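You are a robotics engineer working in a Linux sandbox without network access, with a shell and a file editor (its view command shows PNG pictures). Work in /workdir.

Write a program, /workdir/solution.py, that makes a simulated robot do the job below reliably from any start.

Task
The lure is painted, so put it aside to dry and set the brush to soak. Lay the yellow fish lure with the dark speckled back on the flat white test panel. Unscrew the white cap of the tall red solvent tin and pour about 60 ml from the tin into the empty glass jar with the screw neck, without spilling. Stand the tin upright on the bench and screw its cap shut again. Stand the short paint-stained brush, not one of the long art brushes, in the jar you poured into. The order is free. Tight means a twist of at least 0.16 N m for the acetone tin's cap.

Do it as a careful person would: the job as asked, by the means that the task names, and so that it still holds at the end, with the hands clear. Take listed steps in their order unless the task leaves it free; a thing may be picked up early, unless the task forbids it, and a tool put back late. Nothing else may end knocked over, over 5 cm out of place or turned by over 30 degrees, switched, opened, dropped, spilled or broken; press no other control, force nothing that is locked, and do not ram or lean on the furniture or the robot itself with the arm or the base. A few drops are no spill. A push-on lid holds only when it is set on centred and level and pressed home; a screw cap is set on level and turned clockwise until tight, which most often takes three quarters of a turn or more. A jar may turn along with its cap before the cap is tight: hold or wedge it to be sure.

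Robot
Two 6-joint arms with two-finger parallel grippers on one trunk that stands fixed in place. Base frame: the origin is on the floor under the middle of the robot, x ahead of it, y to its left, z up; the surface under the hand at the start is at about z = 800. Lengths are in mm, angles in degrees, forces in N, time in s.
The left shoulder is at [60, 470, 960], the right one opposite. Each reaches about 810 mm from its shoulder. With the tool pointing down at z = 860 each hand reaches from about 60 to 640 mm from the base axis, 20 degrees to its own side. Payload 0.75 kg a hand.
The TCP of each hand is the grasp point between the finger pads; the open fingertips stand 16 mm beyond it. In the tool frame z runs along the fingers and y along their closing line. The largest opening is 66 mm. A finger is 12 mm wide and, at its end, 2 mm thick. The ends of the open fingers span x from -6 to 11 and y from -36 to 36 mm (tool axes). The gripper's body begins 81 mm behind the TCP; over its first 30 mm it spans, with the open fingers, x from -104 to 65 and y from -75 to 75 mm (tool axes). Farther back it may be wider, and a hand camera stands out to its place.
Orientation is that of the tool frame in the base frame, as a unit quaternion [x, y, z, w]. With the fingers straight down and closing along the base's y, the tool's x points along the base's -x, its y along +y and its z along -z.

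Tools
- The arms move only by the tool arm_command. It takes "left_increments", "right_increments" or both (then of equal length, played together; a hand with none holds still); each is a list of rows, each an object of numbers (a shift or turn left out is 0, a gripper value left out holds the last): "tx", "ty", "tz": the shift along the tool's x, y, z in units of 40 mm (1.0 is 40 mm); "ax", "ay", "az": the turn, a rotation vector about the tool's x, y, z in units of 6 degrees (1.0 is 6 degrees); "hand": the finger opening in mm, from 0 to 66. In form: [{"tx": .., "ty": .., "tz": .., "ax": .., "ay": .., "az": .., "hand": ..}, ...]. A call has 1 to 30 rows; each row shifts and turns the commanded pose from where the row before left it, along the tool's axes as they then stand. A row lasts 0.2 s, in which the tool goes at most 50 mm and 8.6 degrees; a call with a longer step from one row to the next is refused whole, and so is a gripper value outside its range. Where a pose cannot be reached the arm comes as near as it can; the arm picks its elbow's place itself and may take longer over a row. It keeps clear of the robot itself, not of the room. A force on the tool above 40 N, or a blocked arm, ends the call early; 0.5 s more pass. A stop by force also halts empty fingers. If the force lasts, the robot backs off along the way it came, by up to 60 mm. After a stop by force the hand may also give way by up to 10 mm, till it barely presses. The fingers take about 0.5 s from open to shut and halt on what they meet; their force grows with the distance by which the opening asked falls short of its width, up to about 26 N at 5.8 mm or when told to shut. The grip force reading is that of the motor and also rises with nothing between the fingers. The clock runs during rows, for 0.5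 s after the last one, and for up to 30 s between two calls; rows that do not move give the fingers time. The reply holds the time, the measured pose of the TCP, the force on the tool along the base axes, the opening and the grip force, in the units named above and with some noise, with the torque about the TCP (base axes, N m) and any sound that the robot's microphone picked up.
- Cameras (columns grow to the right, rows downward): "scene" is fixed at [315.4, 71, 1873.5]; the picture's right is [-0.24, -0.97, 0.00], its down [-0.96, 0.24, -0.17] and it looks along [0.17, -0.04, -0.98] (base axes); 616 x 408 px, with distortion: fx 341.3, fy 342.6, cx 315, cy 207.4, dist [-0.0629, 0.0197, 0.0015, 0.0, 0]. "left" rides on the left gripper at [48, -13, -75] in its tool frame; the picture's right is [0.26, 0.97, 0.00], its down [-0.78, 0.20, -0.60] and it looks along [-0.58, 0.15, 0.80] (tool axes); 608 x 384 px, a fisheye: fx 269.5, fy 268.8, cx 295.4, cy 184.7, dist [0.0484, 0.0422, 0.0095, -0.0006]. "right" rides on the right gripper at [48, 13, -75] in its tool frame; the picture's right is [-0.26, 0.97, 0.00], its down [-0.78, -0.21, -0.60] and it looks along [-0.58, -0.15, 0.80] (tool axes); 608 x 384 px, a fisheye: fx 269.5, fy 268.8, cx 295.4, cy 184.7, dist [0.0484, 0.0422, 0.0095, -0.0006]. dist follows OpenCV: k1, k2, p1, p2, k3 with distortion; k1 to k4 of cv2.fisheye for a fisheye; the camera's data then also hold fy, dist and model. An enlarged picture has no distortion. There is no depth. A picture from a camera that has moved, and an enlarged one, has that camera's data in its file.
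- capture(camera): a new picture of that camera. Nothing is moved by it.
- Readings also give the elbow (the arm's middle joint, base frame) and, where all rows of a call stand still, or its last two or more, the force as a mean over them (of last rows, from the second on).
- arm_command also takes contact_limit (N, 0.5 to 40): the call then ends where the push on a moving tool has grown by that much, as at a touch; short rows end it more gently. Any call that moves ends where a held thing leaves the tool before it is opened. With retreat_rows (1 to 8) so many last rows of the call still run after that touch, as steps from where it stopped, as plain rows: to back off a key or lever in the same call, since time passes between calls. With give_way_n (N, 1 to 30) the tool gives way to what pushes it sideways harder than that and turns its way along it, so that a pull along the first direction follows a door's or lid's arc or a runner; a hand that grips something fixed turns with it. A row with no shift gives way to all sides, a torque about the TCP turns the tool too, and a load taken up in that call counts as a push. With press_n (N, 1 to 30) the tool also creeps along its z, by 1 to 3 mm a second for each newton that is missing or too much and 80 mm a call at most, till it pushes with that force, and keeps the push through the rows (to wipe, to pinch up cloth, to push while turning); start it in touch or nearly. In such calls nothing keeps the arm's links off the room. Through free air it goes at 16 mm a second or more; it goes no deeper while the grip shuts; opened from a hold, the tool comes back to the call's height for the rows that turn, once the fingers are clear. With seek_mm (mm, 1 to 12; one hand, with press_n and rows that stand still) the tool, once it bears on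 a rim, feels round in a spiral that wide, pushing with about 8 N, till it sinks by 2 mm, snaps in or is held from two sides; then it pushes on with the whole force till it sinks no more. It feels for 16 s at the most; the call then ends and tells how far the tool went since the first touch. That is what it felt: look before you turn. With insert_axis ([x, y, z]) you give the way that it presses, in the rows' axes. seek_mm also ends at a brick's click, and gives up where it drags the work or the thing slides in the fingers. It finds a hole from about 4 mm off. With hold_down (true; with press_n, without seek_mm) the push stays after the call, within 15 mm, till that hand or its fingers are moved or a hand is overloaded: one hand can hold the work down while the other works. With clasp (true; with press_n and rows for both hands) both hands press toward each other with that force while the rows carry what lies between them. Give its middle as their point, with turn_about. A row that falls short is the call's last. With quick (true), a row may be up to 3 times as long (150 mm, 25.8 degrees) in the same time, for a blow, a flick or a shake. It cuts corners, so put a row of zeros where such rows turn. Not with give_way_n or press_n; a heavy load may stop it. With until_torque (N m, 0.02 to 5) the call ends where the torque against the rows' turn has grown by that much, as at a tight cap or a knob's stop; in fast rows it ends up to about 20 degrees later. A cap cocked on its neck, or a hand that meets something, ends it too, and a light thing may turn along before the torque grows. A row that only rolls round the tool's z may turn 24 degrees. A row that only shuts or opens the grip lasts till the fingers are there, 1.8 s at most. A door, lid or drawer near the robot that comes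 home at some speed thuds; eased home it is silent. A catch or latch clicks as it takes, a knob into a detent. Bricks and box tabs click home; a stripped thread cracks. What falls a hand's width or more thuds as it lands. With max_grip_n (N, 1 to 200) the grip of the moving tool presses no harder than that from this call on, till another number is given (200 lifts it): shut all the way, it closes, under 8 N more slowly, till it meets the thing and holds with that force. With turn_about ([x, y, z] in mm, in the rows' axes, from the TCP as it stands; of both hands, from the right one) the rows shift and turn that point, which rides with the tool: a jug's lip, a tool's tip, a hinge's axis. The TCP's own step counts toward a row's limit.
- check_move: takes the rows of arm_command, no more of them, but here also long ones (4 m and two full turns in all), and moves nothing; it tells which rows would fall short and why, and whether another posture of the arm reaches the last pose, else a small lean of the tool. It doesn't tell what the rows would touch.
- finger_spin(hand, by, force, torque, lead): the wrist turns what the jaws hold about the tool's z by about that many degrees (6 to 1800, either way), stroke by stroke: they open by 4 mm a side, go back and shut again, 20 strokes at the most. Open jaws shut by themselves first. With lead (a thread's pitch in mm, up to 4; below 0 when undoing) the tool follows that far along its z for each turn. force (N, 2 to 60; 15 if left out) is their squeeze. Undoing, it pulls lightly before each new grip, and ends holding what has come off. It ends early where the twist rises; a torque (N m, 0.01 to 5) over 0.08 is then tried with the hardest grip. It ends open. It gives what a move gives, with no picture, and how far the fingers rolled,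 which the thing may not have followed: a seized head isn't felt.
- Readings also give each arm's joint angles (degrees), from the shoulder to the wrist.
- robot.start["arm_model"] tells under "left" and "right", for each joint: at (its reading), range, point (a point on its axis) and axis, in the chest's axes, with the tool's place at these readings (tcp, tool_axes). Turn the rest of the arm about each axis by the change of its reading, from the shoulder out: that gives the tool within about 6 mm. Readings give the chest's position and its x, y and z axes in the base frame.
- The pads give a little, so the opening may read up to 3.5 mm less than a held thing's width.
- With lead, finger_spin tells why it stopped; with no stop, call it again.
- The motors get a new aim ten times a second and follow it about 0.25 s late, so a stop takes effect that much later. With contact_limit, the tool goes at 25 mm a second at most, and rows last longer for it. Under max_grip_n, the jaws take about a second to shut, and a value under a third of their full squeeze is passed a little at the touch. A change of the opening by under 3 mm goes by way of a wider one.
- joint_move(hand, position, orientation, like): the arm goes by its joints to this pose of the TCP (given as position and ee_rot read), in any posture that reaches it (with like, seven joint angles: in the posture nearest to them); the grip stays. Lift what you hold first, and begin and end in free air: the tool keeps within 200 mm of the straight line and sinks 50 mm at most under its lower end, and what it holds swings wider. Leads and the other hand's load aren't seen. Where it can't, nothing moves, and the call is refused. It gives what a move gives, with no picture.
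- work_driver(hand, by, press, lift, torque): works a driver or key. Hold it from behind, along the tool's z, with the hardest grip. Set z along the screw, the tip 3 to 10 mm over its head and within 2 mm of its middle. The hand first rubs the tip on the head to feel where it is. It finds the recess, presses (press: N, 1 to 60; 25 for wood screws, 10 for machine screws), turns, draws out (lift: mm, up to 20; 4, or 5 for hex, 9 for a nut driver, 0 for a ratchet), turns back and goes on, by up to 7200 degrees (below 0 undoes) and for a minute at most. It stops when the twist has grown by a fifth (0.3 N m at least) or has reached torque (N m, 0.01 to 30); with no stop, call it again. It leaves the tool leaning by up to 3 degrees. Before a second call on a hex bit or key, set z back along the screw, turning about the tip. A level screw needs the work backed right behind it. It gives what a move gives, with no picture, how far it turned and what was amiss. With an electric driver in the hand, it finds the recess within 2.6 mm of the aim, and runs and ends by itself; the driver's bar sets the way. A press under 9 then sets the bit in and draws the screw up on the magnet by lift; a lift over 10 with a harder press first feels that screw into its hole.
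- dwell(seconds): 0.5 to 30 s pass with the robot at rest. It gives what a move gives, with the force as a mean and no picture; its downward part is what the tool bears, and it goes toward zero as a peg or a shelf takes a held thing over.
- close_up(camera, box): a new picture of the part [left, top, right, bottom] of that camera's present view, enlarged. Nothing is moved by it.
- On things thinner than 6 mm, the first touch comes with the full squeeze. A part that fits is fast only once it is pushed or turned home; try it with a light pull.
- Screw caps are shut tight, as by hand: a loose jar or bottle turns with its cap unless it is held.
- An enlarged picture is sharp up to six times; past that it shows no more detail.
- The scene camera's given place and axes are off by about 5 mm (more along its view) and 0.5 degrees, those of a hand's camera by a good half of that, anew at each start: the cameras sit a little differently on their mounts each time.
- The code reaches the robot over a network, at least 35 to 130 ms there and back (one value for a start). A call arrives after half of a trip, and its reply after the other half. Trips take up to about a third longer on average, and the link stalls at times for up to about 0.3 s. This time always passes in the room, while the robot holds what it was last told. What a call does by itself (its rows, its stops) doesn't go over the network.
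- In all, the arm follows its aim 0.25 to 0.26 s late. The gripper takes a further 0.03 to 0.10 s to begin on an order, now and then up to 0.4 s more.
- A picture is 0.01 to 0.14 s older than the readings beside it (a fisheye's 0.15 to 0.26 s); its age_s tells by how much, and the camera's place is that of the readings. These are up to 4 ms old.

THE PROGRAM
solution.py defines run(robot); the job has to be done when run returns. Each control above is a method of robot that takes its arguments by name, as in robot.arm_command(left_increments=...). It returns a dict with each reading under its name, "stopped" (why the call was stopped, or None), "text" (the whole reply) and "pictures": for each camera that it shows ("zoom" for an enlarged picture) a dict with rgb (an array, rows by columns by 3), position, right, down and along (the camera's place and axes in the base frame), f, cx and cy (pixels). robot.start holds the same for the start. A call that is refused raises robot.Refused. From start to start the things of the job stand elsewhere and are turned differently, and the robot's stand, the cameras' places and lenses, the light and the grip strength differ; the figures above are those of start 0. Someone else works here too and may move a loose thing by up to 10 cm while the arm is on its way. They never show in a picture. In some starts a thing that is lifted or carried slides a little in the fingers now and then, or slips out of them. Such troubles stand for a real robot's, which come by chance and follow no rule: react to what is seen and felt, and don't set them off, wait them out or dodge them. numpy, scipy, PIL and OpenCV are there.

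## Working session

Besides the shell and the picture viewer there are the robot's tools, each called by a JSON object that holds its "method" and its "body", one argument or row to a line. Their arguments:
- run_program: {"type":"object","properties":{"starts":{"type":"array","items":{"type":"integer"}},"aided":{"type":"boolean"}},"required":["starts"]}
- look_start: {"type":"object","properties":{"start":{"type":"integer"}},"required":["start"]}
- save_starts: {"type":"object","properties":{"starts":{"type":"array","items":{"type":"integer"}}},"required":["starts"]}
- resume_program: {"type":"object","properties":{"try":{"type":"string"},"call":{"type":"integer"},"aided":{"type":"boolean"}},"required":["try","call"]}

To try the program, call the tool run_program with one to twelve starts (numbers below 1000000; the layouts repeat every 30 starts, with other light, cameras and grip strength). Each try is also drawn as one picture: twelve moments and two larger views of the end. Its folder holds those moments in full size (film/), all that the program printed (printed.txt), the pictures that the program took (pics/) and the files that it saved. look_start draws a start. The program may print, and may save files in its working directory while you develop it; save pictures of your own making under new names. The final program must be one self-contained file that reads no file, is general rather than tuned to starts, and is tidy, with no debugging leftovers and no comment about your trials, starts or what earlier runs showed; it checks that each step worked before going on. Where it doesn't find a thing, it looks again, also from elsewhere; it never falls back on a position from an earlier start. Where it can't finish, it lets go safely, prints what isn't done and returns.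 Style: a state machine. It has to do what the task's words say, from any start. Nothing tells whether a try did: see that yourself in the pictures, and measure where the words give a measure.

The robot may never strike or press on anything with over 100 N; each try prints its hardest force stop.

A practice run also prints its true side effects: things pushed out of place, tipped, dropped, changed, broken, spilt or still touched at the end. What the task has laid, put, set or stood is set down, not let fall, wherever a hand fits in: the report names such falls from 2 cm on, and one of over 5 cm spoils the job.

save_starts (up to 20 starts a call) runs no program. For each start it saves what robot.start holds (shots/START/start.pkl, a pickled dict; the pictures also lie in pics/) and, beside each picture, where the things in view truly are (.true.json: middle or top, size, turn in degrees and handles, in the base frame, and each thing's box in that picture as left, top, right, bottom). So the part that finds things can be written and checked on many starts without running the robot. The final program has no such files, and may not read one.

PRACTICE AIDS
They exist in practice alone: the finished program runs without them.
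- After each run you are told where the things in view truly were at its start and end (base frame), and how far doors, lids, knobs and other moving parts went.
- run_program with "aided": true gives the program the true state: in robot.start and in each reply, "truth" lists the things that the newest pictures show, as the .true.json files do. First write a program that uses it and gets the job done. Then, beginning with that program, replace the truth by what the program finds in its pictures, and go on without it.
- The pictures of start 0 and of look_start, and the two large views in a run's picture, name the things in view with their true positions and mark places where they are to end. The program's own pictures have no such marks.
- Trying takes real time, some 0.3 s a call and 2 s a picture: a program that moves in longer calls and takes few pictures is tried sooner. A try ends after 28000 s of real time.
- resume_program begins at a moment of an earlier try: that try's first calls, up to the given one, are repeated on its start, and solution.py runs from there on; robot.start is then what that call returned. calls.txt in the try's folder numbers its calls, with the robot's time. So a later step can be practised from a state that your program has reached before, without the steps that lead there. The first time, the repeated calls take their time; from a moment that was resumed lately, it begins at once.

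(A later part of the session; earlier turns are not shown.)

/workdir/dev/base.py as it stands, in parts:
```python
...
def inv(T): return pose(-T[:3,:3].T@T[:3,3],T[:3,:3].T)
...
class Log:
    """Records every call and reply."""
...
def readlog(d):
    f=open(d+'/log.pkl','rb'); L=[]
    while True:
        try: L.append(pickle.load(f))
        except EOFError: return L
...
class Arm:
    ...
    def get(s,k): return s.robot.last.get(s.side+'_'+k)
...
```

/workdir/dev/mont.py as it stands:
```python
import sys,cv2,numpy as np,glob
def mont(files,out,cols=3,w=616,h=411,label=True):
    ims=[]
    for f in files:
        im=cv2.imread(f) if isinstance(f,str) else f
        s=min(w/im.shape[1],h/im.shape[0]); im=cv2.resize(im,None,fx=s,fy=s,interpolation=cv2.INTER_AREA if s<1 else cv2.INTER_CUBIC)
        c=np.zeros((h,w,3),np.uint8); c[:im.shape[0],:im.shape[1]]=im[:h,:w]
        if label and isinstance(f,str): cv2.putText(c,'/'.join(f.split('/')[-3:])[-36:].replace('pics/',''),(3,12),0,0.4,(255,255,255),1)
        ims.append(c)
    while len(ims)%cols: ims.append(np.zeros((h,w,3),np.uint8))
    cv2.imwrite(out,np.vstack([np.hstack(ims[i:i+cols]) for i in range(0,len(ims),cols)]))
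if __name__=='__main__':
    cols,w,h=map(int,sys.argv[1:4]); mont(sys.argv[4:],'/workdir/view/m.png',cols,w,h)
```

```bash
cd /workdir; mkdir -p src
cat > src/00_geometry.py <<'E'
"""Put the lure on the test panel, pour solvent into the jar, shut the tin and soak the brush.

Lengths are in mm and angles in degrees; poses are 4 x 4 matrices in the base frame.
"""
import cv2
import numpy as np
from scipy.optimize import least_squares
from scipy.spatial.transform import Rotation

BENCH = 800.0
UP = np.array([0.0, 0.0, 1.0])


class Trouble(Exception):
    """A step did not work out."""


# ---------------------------------------------------------------- geometry

def rot(vector):
    return cv2.Rodrigues(np.radians(np.asarray(vector, float)))[0]


def rotvec(matrix):
    return np.degrees(Rotation.from_matrix(matrix[:3, :3]).as_rotvec())


def pose(position=(0, 0, 0), axes=None):
    T = np.eye(4)
    T[:3, 3] = position
    if axes is not None:
        T[:3, :3] = axes[:3, :3]
    return T


def twist(six):
    return pose(six[:3], rot(six[3:]))


def untwist(T):
    return np.r_[T[:3, 3], rotvec(T)]


def inverse(T):
    return pose(-T[:3, :3].T @ T[:3, 3], T[:3, :3].T)


def apply(T, points):
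    return np.asarray(points, float) @ T[:3, :3].T + T[:3, 3]


def shifted(T, by):
    return pose(T[:3, 3] + by, T)


def between(A, B, share):
    turn = rot(rotvec(A[:3, :3].T @ B[:3, :3]) * share)
    return pose(A[:3, 3] + (B[:3, 3] - A[:3, 3]) * share, A[:3, :3] @ turn)


def norm(v):
    return np.linalg.norm(v, axis=-1)


def unit(v):
    v = np.asarray(v, float)
    return v / (norm(v)[..., None] + 1e-12)


def gap(A, B):
    """Distance and angle between two poses."""
    six = untwist(inverse(A) @ B)
    return norm(six[:3]), norm(six[3:])


def angle(a, b):
    return np.degrees(np.arccos(np.clip(unit(a) @ unit(b), -1, 1)))


def swing(a, b):
    """The least rotation that takes direction a to direction b."""
    return rot(unit(np.cross(a, b)) * angle(a, b))


def heading(yaw):
    yaw = np.radians(yaw)
    return np.stack([np.cos(yaw), np.sin(yaw), np.zeros_like(yaw)], -1)


def bearing(v):
    return np.degrees(np.arctan2(v[1], v[0]))


def at_height(point, z):
    return np.array([point[0], point[1], z], float)


LEVEL = np.array([[0.0, 0, 1], [0, 1, 0], [-1, 0, 0]])


def aim(yaw, pitch, roll=0.0):
    """Tool axes with the fingers heading to yaw and pitched down; unrolled, the camera is below."""
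    return rot([0, 0, yaw]) @ rot([0, pitch, 0]) @ rot([roll, 0, 0]) @ LEVEL


def jacobian(function, x, step=0.01):
    base = function(x)
    return np.stack([(function(x + step * e) - base) / step for e in np.eye(len(x))], -1)


class View:
    """A picture with its lens and the pose T of its camera."""

    def __init__(self, picture):
        axes = np.column_stack([picture["right"], picture["down"], picture["along"]])
        self.rgb = picture["rgb"]
        self.given = pose(picture["position"], Rotation.from_matrix(axes).as_matrix())
        self.T = self.given
        self.f = np.array([picture["f"], picture.get("fy", picture["f"])])
        self.c = np.array([picture["cx"], picture["cy"]])
        self.k = np.array(picture.get("dist", np.zeros(5)), float)
        self.fisheye = picture.get("model") == "fisheye"

    @property
    def eye(self):
        return self.T[:3, 3]

    def project(self, points):
        d, k = apply(inverse(self.T), points), self.k
        if self.fisheye:
            r = np.hypot(d[..., 0], d[..., 1]) + 1e-9
            t = np.minimum(np.arctan2(r, d[..., 2]), 1.6)
            u = t * t
            xy = d[..., :2] * (t * (1 + u * (k[0] + u * (k[1] + u * (k[2] + u * k[3])))) / r)[..., None]
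        else:
            depth = np.maximum(d[..., 2], 1.0)
            x, y = d[..., 0] / depth, d[..., 1] / depth
            u = x * x + y * y
            g = 1 + u * (k[0] + u * (k[1] + u * k[4]))
            xy = np.stack([x * g + 2 * k[2] * x * y + k[3] * (u + 2 * x * x),
                           y * g + 2 * k[3] * x * y + k[2] * (u + 2 * y * y)], -1)
        return xy * self.f + self.c

    def holds(self, pixels):
        """Which of the pixels lie in the picture."""
        inside = ((pixels > 1) & (pixels < np.array(self.rgb.shape[1::-1]) - 2)).all(-1)
        return inside & (norm((pixels - self.c) / self.f) < 1.2) if self.fisheye else inside

    def sample(self, points, image=None):
        """The colours at a 2-D array of points, and which of the points are in view."""
        pixels = self.project(points).astype(np.float32)
        image = self.rgb if image is None else image
        colours = cv2.remap(image.astype(np.float32), pixels, None, cv2.INTER_LINEAR,
                            borderMode=cv2.BORDER_REPLICATE)
        return colours, self.holds(pixels)

    def slide(self, points, z):
        """Moves points along their lines of sight to the height z."""
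        d = np.asarray(points, float) - self.eye
        return self.eye + d * ((z - self.eye[2]) / d[..., 2])[..., None]


def grid(xs, ys, z):
    x, y = np.meshgrid(xs, ys, indexing="ij")
    return np.stack([x, y, np.full(x.shape, float(z))], -1)


def blur(image, sigma, weight=None):
    if weight is None:
        return cv2.GaussianBlur(image, (0, 0), sigma)
    weight = weight.astype(np.float32)
    total = blur(weight, sigma) + 1e-4
    if image.ndim == 3:
        weight, total = weight[..., None], total[..., None]
    return blur(image * weight, sigma) / total


def disc(radius):
    return cv2.getStructuringElement(cv2.MORPH_ELLIPSE, (2 * radius + 1, 2 * radius + 1))


def shrink(mask, radius):
    return cv2.erode(mask.astype(np.uint8), disc(radius), borderValue=0) > 0


def grow(mask, radius):
    return cv2.dilate(mask.astype(np.uint8), disc(radius)) > 0


def vertex(before, peak, after):
    """Offset of the top of the parabola through three equally spaced values."""
    return np.clip(0.5 * (before - after) / np.minimum(before - 2 * peak + after, -1e-9), -1, 1)


class Chain:
    """Kinematics of one arm: waist, shoulder, elbow and a roll-pitch-roll wrist."""

    def __init__(self, model, chest):
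        points = np.array(model["point"]) + chest
        self.shoulder, elbow, wrist = points[1], points[3], points[5]
        self.upper, self.fore = norm(elbow - self.shoulder), norm(wrist - elbow)
        self.hand = norm(np.array(model["tcp"]) + chest - wrist)
        self.crook = 11.23
        self.sign = np.sign(model["axis"][0][2])
        self.limits = np.delete(np.array(model["range"]), 2, 0)

    def frames(self, q):
        """Elbow, wrist and tool pose."""
        R = rot([0, 0, self.sign * q[0]])
        elbow = self.shoulder + R @ rot([0, q[1] + self.crook, 0])[:, 2] * self.upper
        R = R @ rot([0, q[1] + q[2] - 90, 0])
        wrist = elbow + R[:, 0] * self.fore
        R = R @ rot([self.sign * q[3], 0, 0]) @ rot([0, q[4], 0]) @ rot([self.sign * q[5], 0, 0]) @ LEVEL
        return elbow, wrist, pose(wrist + R[:, 2] * self.hand, R)

    def forward(self, q):
        return self.frames(q)[2]

    def solve(self, T, near=None):
        """The joint angles for a tool pose, with the wrist nearest to near; None if too far off."""
        w = T[:3, 3] - T[:3, 2] * self.hand - self.shoulder
        a, b, d = self.upper, self.fore, norm(w)
        if not 100 < d < a + b - 1:
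            return None
        rise = np.degrees(np.arcsin(w[2] / d))
        lean = 90 - rise - np.degrees(np.arccos((a * a + d * d - b * b) / (2 * a * d))) - self.crook
        dip = np.degrees(np.arccos((b * b + d * d - a * a) / (2 * b * d))) - rise
        M = (rot([0, 0, bearing(w)]) @ rot([0, dip, 0])).T @ T[:3, :3] @ LEVEL.T
        options = []
        for s in (1, -1):
            wrist = np.degrees([self.sign * np.arctan2(s * M[1, 0], -s * M[2, 0]),
                                s * np.arccos(np.clip(M[0, 0], -1, 1)),
                                self.sign * np.arctan2(s * M[0, 1], s * M[0, 2])])
            options.append(np.r_[self.sign * bearing(w), lean, dip + 90 - lean, wrist])
        return min(options, key=lambda q: abs(q[3]) if near is None else abs(q - near).sum())

    def easy(self, q):
        """Whether a posture keeps off the joints' ends and off the stretched elbow."""
        if q is None:
            return False
        return bool((q > self.limits[:, 0] + 3).all() and (q < self.limits[:, 1] - 3).all() and 48 < q[2] < 158)
E
cat > src/10_rig.py <<'E'
# ---------------------------------------------------------------- self-calibration

def texture(colours, seen):
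    """Fine detail of a picture, free of its brightness and colour cast."""
    level = np.log(colours + 12)
    detail = (blur(level, 1.1, seen) - blur(level, 3.2, seen)) * seen[..., None]
    return detail / np.sqrt(1 + (detail ** 2).sum(-1, keepdims=True) / 0.12 ** 2)


def robot_mask(rgb):
    """The broad dark parts of a hand camera's picture: fingers, arms and the floor."""
    red = blur(rgb[..., 0], 1.5)
    dark = (red < 0.45 * np.percentile(red, 80)).astype(np.uint8)
    return grow(cv2.morphologyEx(dark, cv2.MORPH_OPEN, np.ones((13, 13))), 4)


class BenchMap:
    """The bench top as the scene camera sees it, for matching the hand cameras' pictures."""

    STEP, PATCH = 1.25, 8

    def __init__(self, views):
        self.given = views[0].given
        self.cells = grid(np.arange(200, 900, self.STEP), np.arange(-620, 620, self.STEP), BENCH)
        self.detail = np.zeros(self.cells.shape, np.float32)
        for view in views:
            colours, seen = view.sample(self.cells)
            inner = shrink(seen, 2)
            self.detail[inner] = texture(colours, seen)[inner]

    def world(self, cells, error):
        """Where cells of the map truly lie, given the error of the scene camera's pose."""
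        T = self.given @ twist(error)
        d = (cells - self.given[:3, 3]) @ (self.given[:3, :3] @ T[:3, :3].T)
        return T[:3, 3] + d * ((BENCH - T[2, 3]) / d[..., 2])[..., None]

    def matches(self, view, error, doubt, choices):
        """Pairs of a ray of the view and a cell that looks alike, within doubt degrees of it."""
        h, height = self.PATCH, view.eye[2] - BENCH
        coarse = self.world(self.cells[::8, ::8], error)
        sharp = norm(coarse - view.eye) ** 2 < 6 * height * view.f[0]
        rows, columns = np.nonzero(sharp & view.holds(view.project(coarse)))
        if len(rows) < 20:
            return np.zeros((0, 3)), np.zeros((0, 3))
        top, left = 8 * rows.min(), 8 * columns.min()
        points = self.world(self.cells[top:8 * rows.max() + 8, left:8 * columns.max() + 8], error)
        layers, seen = view.sample(points, np.dstack([view.rgb, robot_mask(view.rgb)]))
        spread = norm(points - view.eye) ** 2 / height
        seen &= (layers[..., 3] < 0.1) & (spread < 6 * view.f[0])
        detail = texture(layers[..., :3], seen)
        corner = sum(cv2.cornerMinEigenVal(detail[..., c].copy(), 7) for c in range(3)) * shrink(seen, 5)
        corner *= shrink(np.ones_like(seen), h + 1)
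        spots = np.argwhere((corner == cv2.dilate(corner, np.ones((13, 13)))) & (corner > 0))
        rays, cells, used = [], [], {}
        for i, j in spots[np.argsort(-corner[spots[:, 0], spots[:, 1]])]:
            block = (i // 50, j // 50)
            used[block] = used.get(block, 0) + 1
            if used[block] > 4:
                continue
            reach = int(min(90, 6 + np.radians(doubt) * spread[i, j]) / self.STEP) + h
            a, b = max(0, top + i - reach), max(0, left + j - reach)
            S = cv2.matchTemplate(self.detail[a:top + i + reach + 1, b:left + j + reach + 1],
                                  detail[i - h:i + h + 1, j - h:j + h + 1], cv2.TM_CCORR_NORMED)
            peaks = np.argwhere(((S == cv2.dilate(S, np.ones((5, 5)))) & (S > 0.6))[1:-1, 1:-1]) + 1
            for y, x in peaks[np.argsort(-S[peaks[:, 0], peaks[:, 1]])[:choices]]:
                fine = [vertex(*S[y - 1:y + 2, x]), vertex(*S[y, x - 1:x + 2]), 0]
                rays.append(unit(apply(inverse(view.T), points[i, j])))
                cells.append(self.cells[a + h + y, b + h + x] + self.STEP * np.array(fine))
        return np.reshape(rays, (-1, 3)), np.reshape(cells, (-1, 3))


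def likely_turns(rays, targets, count):
    """The small rotations that bring most rays onto their targets."""
    a, b = np.random.default_rng(0).integers(len(rays), size=(2, 20000))
    span = norm(rays[a] - rays[b])
    good = np.nonzero((span > 0.25) & (abs(span - norm(targets[a] - targets[b])) < 0.05 * span))[0][:3000]

    def frames(v):
        x, y = unit(v[a[good]] + v[b[good]]), unit(v[a[good]] - v[b[good]])
        return np.stack([x, y, np.cross(x, y)], -1)

    turns = frames(targets) @ frames(rays).transpose(0, 2, 1)
    turns = turns[np.trace(turns, axis1=1, axis2=2) > 1 + 2 * np.cos(np.radians(12))]
    cosines = turns.reshape(-1, 9) @ (targets[:, :, None] * rays[:, None, :]).reshape(-1, 9).T
    votes = np.exp((cosines - 1) / np.radians(0.8) ** 2).sum(1)
    return turns[np.argsort(-votes)[:count]]


class Rig:
    """A Kalman filter for what the readings get wrong.

    It holds the error of the scene camera's pose and, for each arm, the joints' zero errors, their
    present play and the error of the camera's mount. It learns from the marks on the bench that both
    the scene camera and a hand camera see.
    """

    SCENE = [5, 5, 8, 0.5, 0.5, 0.5]
    ZERO = [0.8, 0.6, 0.8, 3, 3, 3]
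    PLAY = [0.15, 0.12, 0.15, 0.25, 0.2, 0.25]
    MOUNT = [2.5, 2.5, 4, 0.25, 0.25, 0.25]
    FIRST = {"left": 6, "right": 24}

    def __init__(self, chains):
        self.chains = chains
        self.x = np.zeros(42)
        self.P = np.diag(np.array(self.SCENE + 2 * (self.ZERO + self.PLAY + self.MOUNT)) ** 2)
        self.map = None

    def offsets(self, side, x=None):
        x = (self.x if x is None else x)[self.FIRST[side]:]
        return x[:6] + x[6:12]

    def tool(self, side, q, read, x=None):
        """The true pose of something on the hand, from its pose by the readings."""
        chain = self.chains[side]
        return chain.forward(q + self.offsets(side, x)) @ inverse(chain.forward(q)) @ read

    def camera(self, side, q, view, x=None):
        x = self.x if x is None else x
        if side == "scene":
            return view.given @ twist(x[:6])
        return self.tool(side, q, view.given, x) @ twist(x[self.FIRST[side] + 12:][:6])

    def moved(self, side, turned):
        """The play of a joint is forgotten as it turns."""
        play = self.FIRST[side] + 6 + np.arange(6)
        keep = np.ones(42)
        keep[play] = np.exp(-abs(turned) / 40 - abs(turned).max() / 200)
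        self.x, self.P = self.x * keep, self.P * np.outer(keep, keep)
        self.P[play, play] += (1 - keep[play] ** 2) * np.square(self.PLAY)

    def _fit(self, side, q, view, rays, cells, x, scales, weights=None):
        """Robust Gauss-Newton steps from x; gives the state, its information and the rays' misses."""
        prior = np.linalg.inv(self.P)
        part = np.r_[0:6, self.FIRST[side] + np.arange(18)]

        def predicted(values):
            full = x.copy()
            full[part] = values
            return unit(apply(inverse(self.camera(side, q, view, full)), self.map.world(cells, full[:6])))

        J = np.zeros((len(rays), 3, 42))
        J[..., part] = jacobian(predicted, x[part])
        for scale in scales:
            miss = rays - predicted(x[part])
            if weights is None:
                weights = 1 / (1 + (np.degrees(norm(miss)) / scale) ** 2) ** 2
            weighted = (J * weights[:, None, None]).reshape(-1, 42) / np.radians(scale) ** 2
            information = prior + weighted.T @ J.reshape(-1, 42)
            x = x + np.linalg.solve(information, weighted.T @ miss.ravel() + prior @ (self.x - x))
            weights = None
        return x, information, np.degrees(norm(rays - predicted(x[part])))

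    def doubt(self, side, q, view):
        """Standard error of the direction in which a hand camera looks."""
        back = inverse(self.camera(side, q, view))
        J = jacobian(lambda x: rotvec(back @ self.camera(side, q, view, x)), self.x)
        return np.sqrt(np.trace(J @ self.P @ J.T))

    def learn(self, side, q, view):
        """Takes in a hand camera's picture; gives the number of marks matched, 0 if too few."""
        x, doubt = self.x, self.doubt(side, q, view)
        view.T = self.camera(side, q, view)
        if doubt > 1.0:
            rays, cells = self.map.matches(view, x[:6], min(8.0, 1 + 2.5 * doubt), 3)
            if len(rays) < 20:
                return 0
            targets = unit(apply(inverse(view.T), self.map.world(cells, x[:6])))
            fits = [self._fit(side, q, view, rays, cells, x, [1.2, 1.0, 0.8, 0.6, 0.5, 0.4, 0.3],
                              1.0 * (norm(rays @ turn.T - targets) < np.radians(1.0)))
                    for turn in likely_turns(rays, targets, 8)]
            if not fits:
                return 0
            x = max(fits, key=lambda fit: (fit[2] < 0.3).sum())[0]
            view.T = self.camera(side, q, view, x)
        rays, cells = self.map.matches(view, x[:6], 1.0, 1)
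        count = 0
        if len(rays) >= 12:
            x = self._fit(side, q, view, rays, cells, x, [1.5, 1.0, 0.7, 0.5, 0.4])[0]
            x, information, miss = self._fit(side, q, view, rays, cells, x, [0.3, 0.3, 0.3])
            if (miss < 0.3).sum() >= max(25 if doubt > 1.0 else 10, 0.45 * len(rays)):
                self.x, self.P, count = x, np.linalg.inv(information), int((miss < 0.3).sum())
        view.T = self.camera(side, q, view)
        return count
E
cat > src/20_arm.py <<'E'
# ---------------------------------------------------------------- arms and cameras

class Link:
    """The robot, with its newest readings."""

    def __init__(self, robot):
        self.robot, self.readings = robot, robot.start

    def call(self, name, **arguments):
        try:
            reply = getattr(self.robot, name)(**arguments)
        except self.robot.Refused as refusal:
            raise Trouble(f"{name} was refused: {refusal}") from refusal
        if "t" in reply:
            self.readings = reply
        return reply


class Arm:
    """One arm, commanded in true poses: it allows for zero errors, sag and friction."""

    def __init__(self, link, rig, side):
        self.link, self.rig, self.side, self.chain = link, rig, side, rig.chains[side]
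        self.drift = np.zeros(6)    # the way each joint last moved, -1 to 1
        self.bias = np.zeros(6)     # lag that the friction model leaves unexplained
        self.load = 0.0             # weight in the hand, N
        self.resync()

    def reading(self, name):
        return self.link.readings[f"{self.side}_{name}"]

    @property
    def width(self):
        return self.reading("grip_width")

    @property
    def q(self):
        return np.delete(np.array(self.reading("joint angles"), float), 2)

    @property
    def T(self):
        """The true pose of the tool."""
        read = pose(self.reading("position"), Rotation.from_quat(self.reading("ee_rot")).as_matrix())
        return self.rig.tool(self.side, self.q, read)

    def solve(self, T, near=None):
        """The joint readings at which the tool truly has this pose."""
        q = self.chain.solve(T, near)
        return None if q is None else q - self.rig.offsets(self.side)

    def order(self, q, drift):
        """The joint angles to ask for, so that joints that move this way come to rest at q."""
        elbow, wrist, T = self.chain.frames(q)
        out = unit(at_height(wrist - self.chain.shoulder, 0))
        r_elbow, r_wrist, r_tool = (np.array([elbow, wrist, T[:3, 3]]) - self.chain.shoulder) @ out
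        shoulder = 0.0035 * r_wrist + 0.002 * r_tool + 0.0006 * self.load * r_tool
        forearm = 0.0003 * self.load * (r_tool - r_elbow)
        sag = np.array([0, 0.585 * shoulder - 0.12, 0.35 + forearm, 0, 0.0012 * (r_tool - r_wrist), 0])
        friction = np.array([0.22, 0.415 * shoulder + 0.1, 0.55, 0.25, 0.3, 0.28])
        return q - sag + friction * drift - self.bias

    def resync(self):
        """Guesses the commanded pose after a call that has changed it by itself."""
        self.goal = self.q
        self.command = self.chain.forward(self.order(self.goal, self.drift))

    def jump(self, q):
        """Goes to a posture by the joints."""
        turned = q - self.q
        self.bias = np.zeros(6)
        self.drift = np.clip(self.drift + turned / 0.3, -1, 1)
        order = self.order(q, self.drift)
        T = self.chain.forward(order)
        reply = self.link.call("joint_move", hand=self.side, position=T[:3, 3].tolist(),
                               orientation=Rotation.from_matrix(T[:3, :3]).as_quat().tolist(),
                               like=np.insert(order, 2, 0).tolist())
        self.goal, self.command = q, T
        self.rig.moved(self.side, turned)
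        if reply["stopped"]:
            self.resync()
            raise Trouble(f"the {self.side} arm was stopped: {reply['stopped']}")

    def rows(self, rows, **options):
        return self.link.call("arm_command", **{f"{self.side}_increments": rows}, **options)

    def follow(self, postures, rest=0, **options):
        """Passes through postures, one a row; gives why it was stopped, or None."""
        rows, begin = [], self.goal
        for index, q in enumerate(postures):
            drift = np.clip(self.drift + (q - self.goal) / 0.12, -1, 1)
            orders = [self.order(q, drift)]
            if index == 0 and abs(drift - self.drift).max() > 1:
                orders.insert(0, self.order(self.goal, 0.85 * drift + 0.15 * self.drift))
            for order in orders:
                origin, target = self.command, self.chain.forward(order)
                distance, turn = gap(origin, target)
                count = int(max(distance / 48, turn / 8.4)) + 1
                for i in range(count):
                    T = between(origin, target, (i + 1) / count)
                    step = untwist(inverse(self.command) @ T) / [40, 40, 40, 6, 6, 6]
                    rows.append(dict(zip(("tx", "ty", "tz", "ax", "ay", "az"), step.tolist())))
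                    self.command = T
            self.goal, self.drift = q, drift
        rows += [{"tx": 0.0}] * rest
        self.rig.moved(self.side, self.goal - begin)
        for first in range(0, len(rows), 30):
            stopped = self.rows(rows[first:first + 30], **options)["stopped"]
            if stopped:
                self.resync()
                return stopped
        return None

    def line(self, poses, step, turn, begin=None):
        """Postures along straight lines through poses; None if the arm can't follow them."""
        q = self.goal if begin is None else begin
        A, postures = self.chain.forward(q + self.rig.offsets(self.side)), []
        for B in poses:
            distance, turned = gap(A, B)
            count = int(max(distance / step, turned / turn)) + 1
            for i in range(count):
                last, q = q, self.solve(between(A, B, (i + 1) / count), q)
                if q is None or abs(q - last).max() > 45:
                    return None
                postures.append(q)
            A = B
        return postures

    def move(self, *poses, speed=100.0, spin=35.0, rest=0):
        """Goes through poses in straight lines, at speed mm/s and spin degrees/s at most."""
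        postures = self.line(poses, 0.2 * speed, 0.2 * spin)
        if postures is None:
            raise Trouble(f"the {self.side} arm can't follow its line")
        stopped = self.follow(postures, rest)
        if stopped:
            raise Trouble(f"the {self.side} arm was stopped: {stopped}")

    def settle(self, T, within=1.5, tries=4):
        """Corrects by the readings till the tool rests at T; gives the distance left."""
        for _ in range(tries):
            distance, turn = gap(self.T, T)
            if distance < within and turn < 0.7 * within:
                break
            q = self.solve(T, self.goal)
            if q is None:
                raise Trouble(f"the {self.side} arm can't reach")
            self.bias += self.q - self.goal
            self.goal = self.q
            stopped = self.follow([np.where(abs(q - self.q) > 0.07, q, self.q)])
            if stopped:
                raise Trouble(f"the {self.side} arm was stopped: {stopped}")
        return gap(self.T, T)[0]

    def grip(self, opening, force=200):
        """Sets the fingers; gives the opening that they come to."""
        self.rows([{"hand": float(opening)}, {"tx": 0.0}], max_grip_n=force)
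        return self.width


class Eyes:
    """Takes pictures and gives them their true camera poses."""

    def __init__(self, link, rig, arms):
        self.link, self.rig, self.arms = link, rig, arms
        self.latest = {name: View(picture) for name, picture in link.readings["pictures"].items()}

    def place(self, camera, view):
        view.T = self.rig.camera(camera, self.arms[camera].q if camera in self.arms else None, view)
        return view

    def look(self, camera, learn=True):
        view = self.place(camera, View(self.link.call("capture", camera=camera)["pictures"][camera]))
        view.marks = self.rig.learn(camera, self.arms[camera].q, view) if learn and camera in self.arms else 0
        self.latest[camera] = view
        return view

    def zoom(self, camera, points):
        """An enlarged picture of points, from where the camera last looked; None if out of view."""
        whole = self.place(camera, self.latest[camera])
        pixels = whole.project(np.reshape(points, (-1, 3)))
        size = np.array(whole.rgb.shape[1::-1])
        low, high = np.clip(pixels.min(0), 0, size), np.clip(pixels.max(0) + 1, 0, size)
        if (high - low).min() < 12:
            return None
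        reply = self.link.call("close_up", camera=camera, box=np.r_[low, high].astype(int).tolist())
        return self.place(camera, View(reply["pictures"]["zoom"]))
E
cat > dev/build.py <<'E'
import glob,sys
src='\n\n'.join(open(f).read() for f in sorted(glob.glob('/workdir/src/*.py')))
open('/workdir/dev/sol.py','w').write(src)
if 'final' in sys.argv: open('/workdir/solution.py','w').write(src)
E
cat > dev/exp.py <<'E'
import sys; sys.path.insert(0,'/workdir/dev')
from sol import *
from base import Log, readlog
import pickle, time
np.set_printoptions(precision=1,suppress=True,linewidth=200)
def box(p,r,z0=None,z1=None):
    return np.array([[p[0]+a,p[1]+b,z] for a in (-r,r) for b in (-r,r) for z in ((p[2]-r,p[2]+r) if z0 is None else (z0,z1))])
class X:
    def __init__(s,robot):
        s.link=Link(Log(robot)); st=robot.start
        s.rig=Rig({k:Chain(st['arm_model'][k],np.array(st['chest position'])) for k in ('left','right')})
        s.arms={k:Arm(s.link,s.rig,k) for k in ('left','right')}; s.L,s.R=s.arms['left'],s.arms['right']; s.eyes=Eyes(s.link,s.rig,s.arms)
    def truth(s,n,r=None):
        for t in (r or s.link.readings).get('truth',[]):
            if t['name']==n: return t
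    def park(s,A): A.jump(A.solve(pose([230,560*np.sign(A.chain.shoulder[1]),1110],aim(0,90))))
    def wait(s,t=0.5): s.link.call('dwell',seconds=t)
    def save(s,name):
        rb=s.link.robot; s.link.robot=None; pickle.dump(s,open(name+'.pkl','wb')); s.link.robot=rb; print('SAVED',name,'call',rb.n,'t',s.link.readings['t'])
    def calib(s):
        s.park(s.L); s.park(s.R)
        views=[s.eyes.look('scene')]
        for x in (380,640):
            for y in (-380,-125,125,380):
                views.append(s.eyes.zoom('scene',box([x,y],130,800,800)))
        s.views=[v for v in views if v]; s.rig.map=BenchMap(s.views)
        for A,g in ((s.L,1),(s.R,-1)):
            for x,y,z,dy,pitch,roll in [(400,250,1040,0,85,0),(400,100,1060,0,60,160),(400,50,1080,0,25,90),(400,100,1060,35,50,100),(400,100,1060,-35,50,-100)]:
                y*=g; yaw=bearing([x-60,y-470*g])+dy
                A.jump(A.solve(pose([x,y,z],aim(yaw,pitch,roll)))); s.wait()
                t0=time.process_time(); v=s.eyes.look(A.side); i=s.rig.FIRST[A.side]
                print(A.side,v.marks,'%.1fs'%(time.process_time()-t0),s.rig.x[:6],s.rig.x[i:i+6],s.rig.x[i+6:i+12].round(2).tolist(),s.rig.x[i+12:i+18],'lag',A.q-A.goal)
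            s.park(A)
def load(robot,f):
    s=pickle.load(open('/workdir/runs/'+f+'.pkl','rb')); s.link.robot=Log(robot)
    if 't' in robot.start: s.link.readings=robot.start
    return s
def qcircle(v,c,r,kind,span=14):
    c=np.array(c,float)
    for sp in (span,span/2,3,2):
        d=heading(np.arange(0,360,5.)); t=np.arange(-sp,sp+.01,.2)
        P=c+d[:,None]*(r+t)[None,:,None]; g=blur(np.log(v.sample(P)[0].sum(-1)+20),1.5)
        e=-np.gradient(g,axis=1) if kind=='disc' else np.gradient(np.gradient(blur(g,2),axis=1),axis=1)
        Q=P[np.arange(len(d)),e.argmax(1)]
        x=least_squares(lambda x:np.r_[norm(Q[:,:2]-x[:2])-x[2],[(x[2]-r)*.3]*10],np.r_[c[:2],r],loss='cauchy',f_scale=sp/8).x; c[:2]=x[:2]
    return c,x[2]
E
python3 dev/build.py
cat > solution.py <<'E'
import sys; sys.path.insert(0,'/workdir/dev')
from exp import *
def run(robot):
    s=X(robot); L,R=s.L,s.R
    tin=s.truth('acetone tin')['centre']; jar=s.truth('waste paint jar')['centre']; print(s.truth('acetone tin'),s.truth('waste paint jar'))
    s.calib()
    s.tin,r=qcircle(s.eyes.zoom('scene',box(tin,60,800,975)),at_height(tin,975),15.5,'disc'); print('tin',s.tin,r,tin)
    s.jar,r=qcircle(s.eyes.zoom('scene',box(jar,60,800,900)),at_height(jar,900),29,'ring',8); print('jar',s.jar,r,jar)
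    s.wait(); s.save('a')
    # the right gripper seen by the left camera and the scene camera
    p=np.array([330,-130,1060.])
    L.jump(L.solve(pose([400,150,1100],aim(-100,35,170)),np.array([0,0,0,0,0,170*-1.])))
    for roll in (0,90,-90):
        T=pose(p,aim(10,0,roll)); R.jump(R.solve(T)); print('d',gap(R.T,T),R.settle(T)); s.wait()
        v=s.eyes.look('left'); z=s.eyes.zoom('scene',box(p-T[:3,2]*100,130,1060,1060)); pickle.dump((v,z,R.T),open(f'g{roll}.pkl','wb'))
E
```

```text
(no output)
```

{"method": "run_program", "body": {
  "starts": [17,16,23],
  "aided": true
}}

```text
start 17: the program ran to its end; ended at 78 s after 65 calls; force stops 0; side effects: none; picture: runs/006_start17/film.png
truly, at the start (base frame, mm): yellow zander lure middle [511.0, 289.0, 810.0], turned -95.0 degrees; white test panel middle [676.0, 282.0, 802.0], turned -21.0 degrees; acetone tin middle [373.0, 134.0, 886.0], turned -12.0 degrees; waste paint jar middle [431.0, -133.0, 850.0], turned -85.0 degrees; painting bench top top [745.0, 300.0, 800.0], turned -90.0 degrees; stained paint brush middle [391.0, -34.0, 803.0], turned -33.0 degrees; acetone tin's cap middle [373.0, 134.0, 965.0], turned -12.0 degrees; china pot of red paint middle [590.0, -40.0, 815.0], turned -90.0 degrees; plastic mixing cup middle [585.0, 65.0, 821.0], turned -90.0 degrees
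truly, at the end (base frame, mm): yellow zander lure middle [511.0, 289.0, 810.0], turned -95.0 degrees; white test panel middle [676.0, 282.0, 802.0], turned -21.0 degrees; acetone tin middle [373.0, 134.0, 886.0], turned -12.0 degrees; waste paint jar middle [431.0, -133.0, 850.0], turned -85.0 degrees; painting bench top top [745.0, 300.0, 800.0], turned -90.0 degrees; stained paint brush middle [391.0, -34.0, 803.0], turned -33.0 degrees; acetone tin's cap middle [373.0, 134.0, 965.0], turned -12.0 degrees; plastic mixing cup middle [585.0, 65.0, 821.0], turned -90.0 degrees; plastic mixing cup middle [630.0, 120.0, 821.0], turned -90.0 degrees; china pot of red paint middle [590.0, -40.0, 815.0], turned -90.0 degrees; plastic mixing cup middle [650.0, 40.0, 821.0], turned -90.0 degrees; clean stirring stick middle [675.0, -80.0, 801.0], turned -94.0 degrees; clean stirring stick middle [691.0, -82.0, 801.0], turned -91.0 degrees; airbrush stand middle [690.0, -220.0, 867.0], turned -90.0 degrees; sponge middle [600.0, -390.0, 816.0]
0, 134.0, 886.0], 'size': [52.0, 52.0, 172.0], 'yaw': -12.0, 'tilt': 0, 'foot_top_z': [800.0, 972.0]} {'name': 'waste paint jar', 'centre': [431.0, -133.0, 850.0], 'size': [72.0, 72.0, 100.0], 'yaw': -85.0, 'tilt': 0, 'foot_top_z': [800.0, 900.0]}
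left 159 1.9s [ 2.2 -1.9 -0.9  0.3 -0.1  0. ] [ 0.   0.2  0.   0.1  0.6 -0.9] [0.0, 0.01, 0.0, 0.0, 0.0, -0.01] [-0.1  0.5  1.1  0.  -0.   0. ] lag [ 0.1  0.2 -0.3  0.  -0.1  0.4]
left 53 1.4s [ 0.5 -2.2 -3.3  0.3 -0.2 -0.1] [ 0.2  0.1  0.1  0.1  0.8 -0.5] [0.0, -0.01, 0.01, -0.01, 0.04, -0.01] [-2.3  3.2  3.4 -0.1 -0.   0. ] lag [ 0.1  0.1 -0.1 -0.1 -0.2  0.2]
left 23 0.3s [ 0.5 -1.9 -4.5  0.3 -0.2 -0. ] [ 0.1  0.1  0.2  0.2  0.6 -0.7] [-0.02, -0.02, -0.0, 0.01, -0.02, 0.02] [-2.1  3.8  2.5 -0.1  0.   0. ] lag [-0.  -0.3  0.1  0.2  0.  -0.4]
left 78 0.5s [ 1.  -1.6 -4.1  0.4 -0.2  0. ] [ 0.1  0.1  0.2  0.2  0.6 -0.7] [-0.02, 0.01, 0.01, -0.0, -0.03, -0.01] [-2.1  3.7  2.7 -0.1  0.   0. ] lag [ 0.2  0.2 -0.4 -0.1  0.5  0.1]
left 154 0.6s [ 1.5 -2.1 -3.   0.3 -0.3  0. ] [ 0.1  0.1  0.2  0.2  0.6 -0.8] [-0.02, 0.02, 0.0, -0.04, -0.04, -0.01] [-2.3  3.7  2.8 -0.1  0.   0. ] lag [-0.1  0.2 -0.1  0.  -0.1  0.1]
right 93 2.3s [ 1.2 -2.3 -3.2  0.3 -0.3  0.1] [-0.   0.2  0.2 -0.3  1.  -1.6] [-0.0, 0.01, 0.01, -0.0, 0.0, -0.01] [-0.2 -0.1  0.8  0.   0.  -0. ] lag [-0.  -0.  -0.1 -0.1 -0.  -0.2]
right 71 0.6s [ 1.3 -2.5 -2.4  0.3 -0.3  0.1] [ 0.3  0.1  0.2 -0.1  0.9 -1.3] [0.03, -0.0, 0.0, 0.05, -0.01, -0.0] [-1.9  0.2  1.2  0.1 -0.1 -0.1] lag [ 0.2 -0.1 -0.2  0.1 -0.3  0.3]
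right 117 0.4s [ 2.1 -1.9 -3.7  0.3 -0.3  0. ] [ 0.1  0.4  0.2 -0.   0.7 -1.6] [-0.0, -0.0, 0.02, 0.04, 0.04, 0.03] [-2.2  0.8 -0.5 -0.  -0.2 -0.1] lag [ 0.2 -0.2  0.3 -1.9 -0.   1.8]
right 141 0.5s [ 2.7 -2.  -4.8  0.3 -0.4  0. ] [ 0.1  0.3  0.2  0.   0.8 -1.6] [0.01, -0.02, 0.0, 0.03, 0.07, -0.06] [-2.4  0.8 -0.5  0.  -0.2 -0.1] lag [-0.2  0.  -0.3 -0.   0.2 -0.1]
right 116 0.5s [ 2.7 -1.9 -6.2  0.3 -0.4  0. ] [ 0.   0.2  0.1 -0.   0.9 -1.6] [-0.05, -0.02, -0.02, -0.03, 0.04, 0.09] [-2.6  0.6 -0.3  0.  -0.2 -0.1] lag [ 0.   0.1 -0.2  0.2 -0.  -0.5]
tin [370.  133.7 975. ] 15.40866613495658 [373.0, 134.0, 886.0]
jar [ 427.8 -131.8  900. ] 29.34881123386657 [431.0, -133.0, 850.0]
SAVED a call 46 t 53.3
d (np.float64(1.878482166316766), np.float64(0.3858137049248245)) 0.412314170795498
d (np.float64(3.120405939466724), np.float64(0.5418678148724312)) 3.101259800494861
d (np.float64(1.2721618699477688), np.float64(0.2505168645024529)) 1.2721618699477688

start 16: the program ran to its end; ended at 86 s after 71 calls; force stops 0; side effects: none; picture: runs/006_start16/film.png
truly, at the start (base frame, mm): yellow zander lure middle [379.0, 261.0, 810.0], turned -29.0 degrees; white test panel middle [554.0, 162.0, 802.0], turned -157.0 degrees; acetone tin middle [387.0, 56.0, 886.0], turned -109.0 degrees; waste paint jar middle [484.0, -298.0, 850.0], turned 170.0 degrees; painting bench top top [695.0, 250.0, 800.0], turned -90.0 degrees; stained paint brush middle [275.0, -94.0, 803.0], turned 76.0 degrees; acetone tin's cap middle [387.0, 56.0, 965.0], turned -109.0 degrees; china pot of red paint middle [540.0, -90.0, 815.0], turned -90.0 degrees; plastic mixing cup middle [535.0, 15.0, 821.0], turned -90.0 degrees; plastic mixing cup middle [580.0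, 70.0, 821.0], turned -90.0 degrees; plastic mixing cup middle [600.0, -10.0, 821.0], turned -90.0 degrees
truly, at the end (base frame, mm): yellow zander lure middle [379.0, 261.0, 810.0], turned -29.0 degrees; white test panel middle [554.0, 162.0, 802.0], turned -157.0 degrees; acetone tin middle [387.0, 56.0, 886.0], turned -109.0 degrees; waste paint jar middle [484.0, -298.0, 850.0], turned 170.0 degrees; painting bench top top [695.0, 250.0, 800.0], turned -90.0 degrees; stained paint brush middle [275.0, -94.0, 803.0], turned 76.0 degrees; acetone tin's cap middle [387.0, 56.0, 965.0], turned -109.0 degrees; china pot of red paint middle [540.0, -90.0, 815.0], turned -90.0 degrees; plastic mixing cup middle [535.0, 15.0, 821.0], turned -90.0 degrees; plastic mixing cup middle [580.0, 70.0, 821.0], turned -90.0 degrees; plastic mixing cup middle [600.0, -10.0, 821.0], turned -90.0 degrees; clean stirring stick middle [625.0, -130.0, 801.0], turned -94.0 degrees; clean stirring stick middle [641.0, -132.0, 801.0], turned -91.0 degrees; clean stirring stick middle [657.0, -134.0, 801.0], turned -88.0 degrees; airbrush stand middle [640.0, -270.0, 867.0], turned -90.0 degrees; clean stirring stick middle [673.0, -136.0, 801.0], turned -85.0 degrees
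in', 'centre': [387.0, 56.0, 886.0], 'size': [52.0, 52.0, 172.0], 'yaw': -109.0, 'tilt': 0, 'foot_top_z': [800.0, 972.0]} {'name': 'waste paint jar', 'centre': [484.0, -298.0, 850.0], 'size': [72.0, 72.0, 100.0], 'yaw': 170.0, 'tilt': 0, 'foot_top_z': [800.0, 900.0]}
left 109 2.1s [-0.5  1.9  0.6 -0.1  0.3  0.1] [-0.3 -0.1 -0.   1.4 -0.1  4. ] [-0.01, -0.01, -0.0, 0.01, -0.0, 0.03] [ 0.2 -0.3 -0.8 -0.   0.  -0. ] lag [ 0.1  0.  -0.1  0.1 -0.   0.3]
left 55 1.4s [ 0.1  1.7  0.5 -0.1  0.3  0.2] [-0.5 -0.2 -0.   1.2  0.1  3.7] [-0.0, -0.0, 0.01, -0.04, 0.04, -0.02] [ 0.5  0.1 -0.5 -0.1 -0.1 -0.1] lag [ 0.1  0.1 -0.2 -0.1 -0.4 -0. ]
left 14 0.3s [-0.   1.7  0.3 -0.   0.3  0.2] [-0.4 -0.1  0.   1.2  0.   3.8] [-0.01, 0.0, 0.02, -0.01, 0.04, 0.02] [ 0.5  0.3 -1.3 -0.1 -0.2 -0.2] lag [ 0.1 -0.2  0.1 -1.9 -0.2  2.1]
left 58 0.6s [ 0.7  1.6  2.7 -0.   0.3  0.2] [-0.4 -0.1  0.2  1.2 -0.2  3.7] [0.02, 0.02, 0.03, 0.02, -0.01, -0.09] [ 0.5  0.6 -1.6 -0.1 -0.2 -0.2] lag [ 0.   0.2 -0.2  0.3  0.1 -0.4]
left 100 0.6s [0.7 2.4 5.8 0.  0.3 0.3] [-0.5 -0.1  0.4  1.2 -0.3  3.7] [-0.01, 0.0, 0.01, 0.02, -0.02, 0.11] [ 0.2  0.5 -1.9 -0.2 -0.2 -0.1] lag [-0.1  0.2 -0.2  0.   0.2  0.1]
right 72 2.0s [ 1.9  3.1  6.5 -0.   0.4  0.1] [ 0.1 -0.2  0.1  0.5 -0.7 -1.3] [0.0, -0.01, 0.0, 0.0, -0.0, -0.01] [-0.2 -0.8 -1.1 -0.   0.  -0. ] lag [-0.1  0.1 -0.3 -0.   0.2 -0.2]
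right 62 0.4s [1.9 2.9 7.2 0.  0.4 0.1] [ 0.1 -0.3  0.2  0.7 -0.7 -1.2] [0.0, -0.01, 0.0, 0.05, 0.0, 0.03] [-0.2 -0.7 -0.9 -0.  -0.1 -0.1] lag [ 0.2  0.  -0.2 -0.4 -0.3  0.4]
right 86 0.5s [ 2.5  3.   7.5 -0.   0.4  0.1] [ 0.1 -0.1  0.3  0.7 -1.  -1.3] [0.01, -0.02, -0.01, 0.05, -0.01, 0.03] [ 0.  -0.3 -2.1 -0.1 -0.1 -0.1] lag [ 0.1 -0.3  0.3  3.2 -0.  -3.3]
right 109 0.5s [ 2.7  2.6  6.5 -0.   0.4  0.1] [ 0.1 -0.1  0.2  0.7 -0.9 -1.3] [0.0, -0.02, 0.01, -0.04, 0.04, -0.07] [-0.4 -0.3 -2.2 -0.1 -0.1 -0.1] lag [-0.1  0.2 -0.4 -0.2  0.3 -0.1]
right 101 0.5s [2.9 2.9 6.3 0.  0.3 0.1] [ 0.1 -0.2  0.2  0.7 -0.9 -1.2] [0.01, -0.02, -0.03, 0.03, -0.04, 0.06] [-0.7 -0.3 -1.8 -0.1 -0.2 -0.1] lag [ 0.2  0.1  0.1 -0.2 -0.  -0.1]
tin [386.9  57.1 975. ] 15.347885100381653 [387.0, 56.0, 886.0]
jar [ 484.1 -296.1  900. ] 29.40071542904846 [484.0, -298.0, 850.0]
SAVED a call 46 t 54.4
d (np.float64(2.3494783264313854), np.float64(0.4856801344263018)) 1.5175047668380035
d (np.float64(4.798648148196948), np.float64(0.5997016542052243)) 1.829275924731601
d (np.float64(2.168541773400172), np.float64(0.2963572888749139)) 3.38189228262736

start 23: the program ran to its end; ended at 82 s after 67 calls; force stops 0; side effects: none; picture: runs/006_start23/film.png
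truly, at the start (base frame, mm): yellow zander lure middle [312.0, 181.0, 810.0], turned 40.0 degrees; white test panel middle [483.0, 195.0, 802.0], turned 152.0 degrees; acetone tin middle [385.0, 54.0, 886.0], turned -128.0 degrees; waste paint jar middle [427.0, -290.0, 850.0], turned 148.0 degrees; painting bench top top [695.0, 250.0, 800.0], turned -90.0 degrees; stained paint brush middle [273.0, -200.0, 803.0], turned -46.0 degrees; acetone tin's cap middle [385.0, 54.0, 965.0], turned -128.0 degrees; china pot of red paint middle [540.0, -90.0, 815.0], turned -90.0 degrees; plastic mixing cup middle [535.0, 15.0, 821.0], turned -90.0 degrees; plastic mixing cup middle [580.0, 70.0, 821.0], turned -90.0 degrees; plastic mixing cup middle [600.0, -10.0, 821.0], turned -90.0 degrees
truly, at the end (base frame, mm): yellow zander lure middle [312.0, 181.0, 810.0], turned 40.0 degrees; white test panel middle [483.0, 195.0, 802.0], turned 152.0 degrees; acetone tin middle [385.0, 54.0, 886.0], turned -128.0 degrees; waste paint jar middle [427.0, -290.0, 850.0], turned 148.0 degrees; painting bench top top [695.0, 250.0, 800.0], turned -90.0 degrees; stained paint brush middle [273.0, -200.0, 803.0], turned -46.0 degrees; acetone tin's cap middle [385.0, 54.0, 965.0], turned -128.0 degrees; china pot of red paint middle [540.0, -90.0, 815.0], turned -90.0 degrees; plastic mixing cup middle [535.0, 15.0, 821.0], turned -90.0 degrees; plastic mixing cup middle [580.0, 70.0, 821.0], turned -90.0 degrees; plastic mixing cup middle [600.0, -10.0, 821.0], turned -90.0 degrees; clean stirring stick middle [625.0, -130.0, 801.0], turned -94.0 degrees; clean stirring stick middle [641.0, -132.0, 801.0], turned -91.0 degrees; clean stirring stick middle [657.0, -134.0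, 801.0], turned -88.0 degrees; airbrush stand middle [640.0, -270.0, 867.0], turned -90.0 degrees; clean stirring stick middle [673.0, -136.0, 801.0], turned -85.0 degrees
, 886.0], 'size': [52.0, 52.0, 172.0], 'yaw': -128.0, 'tilt': 0, 'foot_top_z': [800.0, 972.0]} {'name': 'waste paint jar', 'centre': [427.0, -290.0, 850.0], 'size': [72.0, 72.0, 100.0], 'yaw': 148.0, 'tilt': 0, 'foot_top_z': [800.0, 900.0]}
left 223 2.0s [-3.   2.1  4.3  0.3 -0.1 -0.2] [-0.6 -0.3 -0.3  1.   2.8  0.4] [-0.02, -0.01, -0.01, 0.01, 0.01, 0.0] [ 0.8  0.8 -1.8  0.  -0.  -0. ] lag [ 0.   0.1 -0.3 -0.   0.2  0. ]
left 102 1.5s [-2.6  0.5  5.7  0.3 -0.1 -0.2] [-0.7 -0.3 -0.4  0.9  2.7  0.2] [-0.0, -0.02, -0.04, -0.02, -0.02, -0.02] [ 2.2 -0.5 -2.9  0.1 -0.  -0.1] lag [ 0.1  0.1 -0.3 -0.4  0.  -0.1]
left 29 0.3s [-2.9  1.1  6.1  0.3 -0.1 -0.3] [-0.3 -0.2 -0.3  0.8  2.4  0.7] [0.01, -0.01, -0.0, -0.0, 0.01, 0.04] [ 2.1 -0.3 -4.5  0.1 -0.1 -0.1] lag [ 0.1  0.   0.4 -1.2 -0.4  1.6]
left 111 0.5s [-2.7  0.1  8.2  0.3 -0.1 -0.3] [-0.3 -0.2 -0.1  0.8  2.2  0.6] [0.01, 0.02, 0.04, 0.01, 0.01, -0.12] [ 2.1 -0.2 -4.6  0.1 -0.1 -0.1] lag [ 0.   0.  -0.3 -0.1  0.2 -0. ]
left 178 0.5s [-2.6  0.4 11.   0.3 -0.1 -0.2] [-0.4 -0.1  0.1  0.8  2.   0.5] [-0.09, -0.0, 0.02, -0.05, -0.0, 0.09] [ 2.   0.2 -5.   0.1 -0.1 -0.1] lag [-0.1 -0.1 -0.3  0.3  0.2  0.2]
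right 110 2.1s [-2.1  0.8  9.2  0.3 -0.1 -0.3] [ 0.6  0.2  0.4 -1.4 -0.6 -0.9] [0.02, 0.01, 0.01, -0.01, -0.0, -0.01] [ 0.8 -0.7  0.8 -0.  -0.  -0. ] lag [ 0.1  0.1 -0.4  0.   0.2  0.4]
right 69 0.5s [-1.3  1.1  8.9  0.3 -0.2 -0.3] [ 0.9  0.2  0.4 -1.5 -0.3 -0.6] [0.01, 0.01, 0.02, -0.01, 0.04, 0.04] [-0.3  0.4  1.9 -0.1  0.1  0. ] lag [ 0.1  0.1 -0.2  0.2 -0.5  0.3]
right 121 0.5s [-1.5  0.9  9.7  0.3 -0.1 -0.3] [ 1.   0.2  0.4 -1.6 -0.4 -0.4] [0.03, 0.0, -0.0, 0.01, -0.02, 0.05] [-0.1  0.2  1.8 -0.1  0.1  0.1] lag [ 0.1 -0.2  0.3  0.7 -0.5 -0.9]
right 141 0.5s [-1.4  0.6  8.4  0.3 -0.1 -0.3] [ 1.   0.2  0.3 -1.5 -0.2 -0.5] [0.04, -0.02, 0.01, 0.01, 0.05, -0.06] [-0.5  0.1  2.  -0.1  0.1  0.1] lag [-0.1 -0.   0.1 -0.1 -0.2 -0.4]
right 137 0.4s [-1.4  0.6  8.3  0.3 -0.2 -0.3] [ 1.   0.1  0.3 -1.5 -0.2 -0.5] [0.01, -0.0, -0.0, 0.04, 0.02, 0.03] [-0.7  0.   2.1 -0.1  0.1  0.1] lag [ 0.2  0.1 -0.5  0.   0.3 -0.5]
tin [380.   54.3 975. ] 15.44884500335354 [385.0, 54.0, 886.0]
jar [ 425.3 -288.2  900. ] 29.346265053428 [427.0, -290.0, 850.0]
SAVED a call 46 t 54.6
d (np.float64(1.7233152586032565), np.float64(0.43508052250696394)) 1.3681129476963534
d (np.float64(2.7564123670067833), np.float64(0.41011146974374146)) 1.3381954445408928
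d (np.float64(1.5632096664010906), np.float64(0.313713235974892)) 2.081873259803707
```

```bash
cd /workdir; cat > dev/gshape.py <<'E'
import sys; sys.path.insert(0,'/workdir/dev')
from exp import *
out=[]
for run,roll,which,pl in (('16',0,0,'xz'),('16',90,1,'xz'),('16',-90,1,'xz'),('17',0,0,'xz'),('16',0,1,'yz'),('16',90,0,'yz')):
    g=pickle.load(open(f'runs/006_start{run}/g{roll}.pkl','rb')); v,T=g[which],g[2]
    a,z=np.meshgrid(np.arange(-140,140,.55),np.arange(-290,40,.55),indexing='ij')
    P=np.stack([a,0*a,z] if pl=='xz' else [0*a,a,z],-1)
    c,m=v.sample(apply(T,P)); im=(np.clip(c/np.percentile(c,98),0,1)**.5*255*m[...,None]).astype(np.uint8)[...,::-1].copy()
    for k in range(-100,101,50): y=int((k+140)/.55); cv2.line(im,(0,y),(600,y),(0,255,0),1); cv2.putText(im,pl[0]+str(k),(0,y),0,.4,(255,255,255))
    for k in range(-250,1,50): x=int((k+290)/.55); cv2.line(im,(x,0),(x,600),(0,255,0),1); cv2.putText(im,str(k),(x,10),0,.4,(255,255,255))
    out.append(im)
cv2.imwrite('view/m.png',np.vstack([np.hstack(out[:3]),np.hstack(out[3:])]))
E
python3 dev/gshape.py
```

```text
(no output)
```

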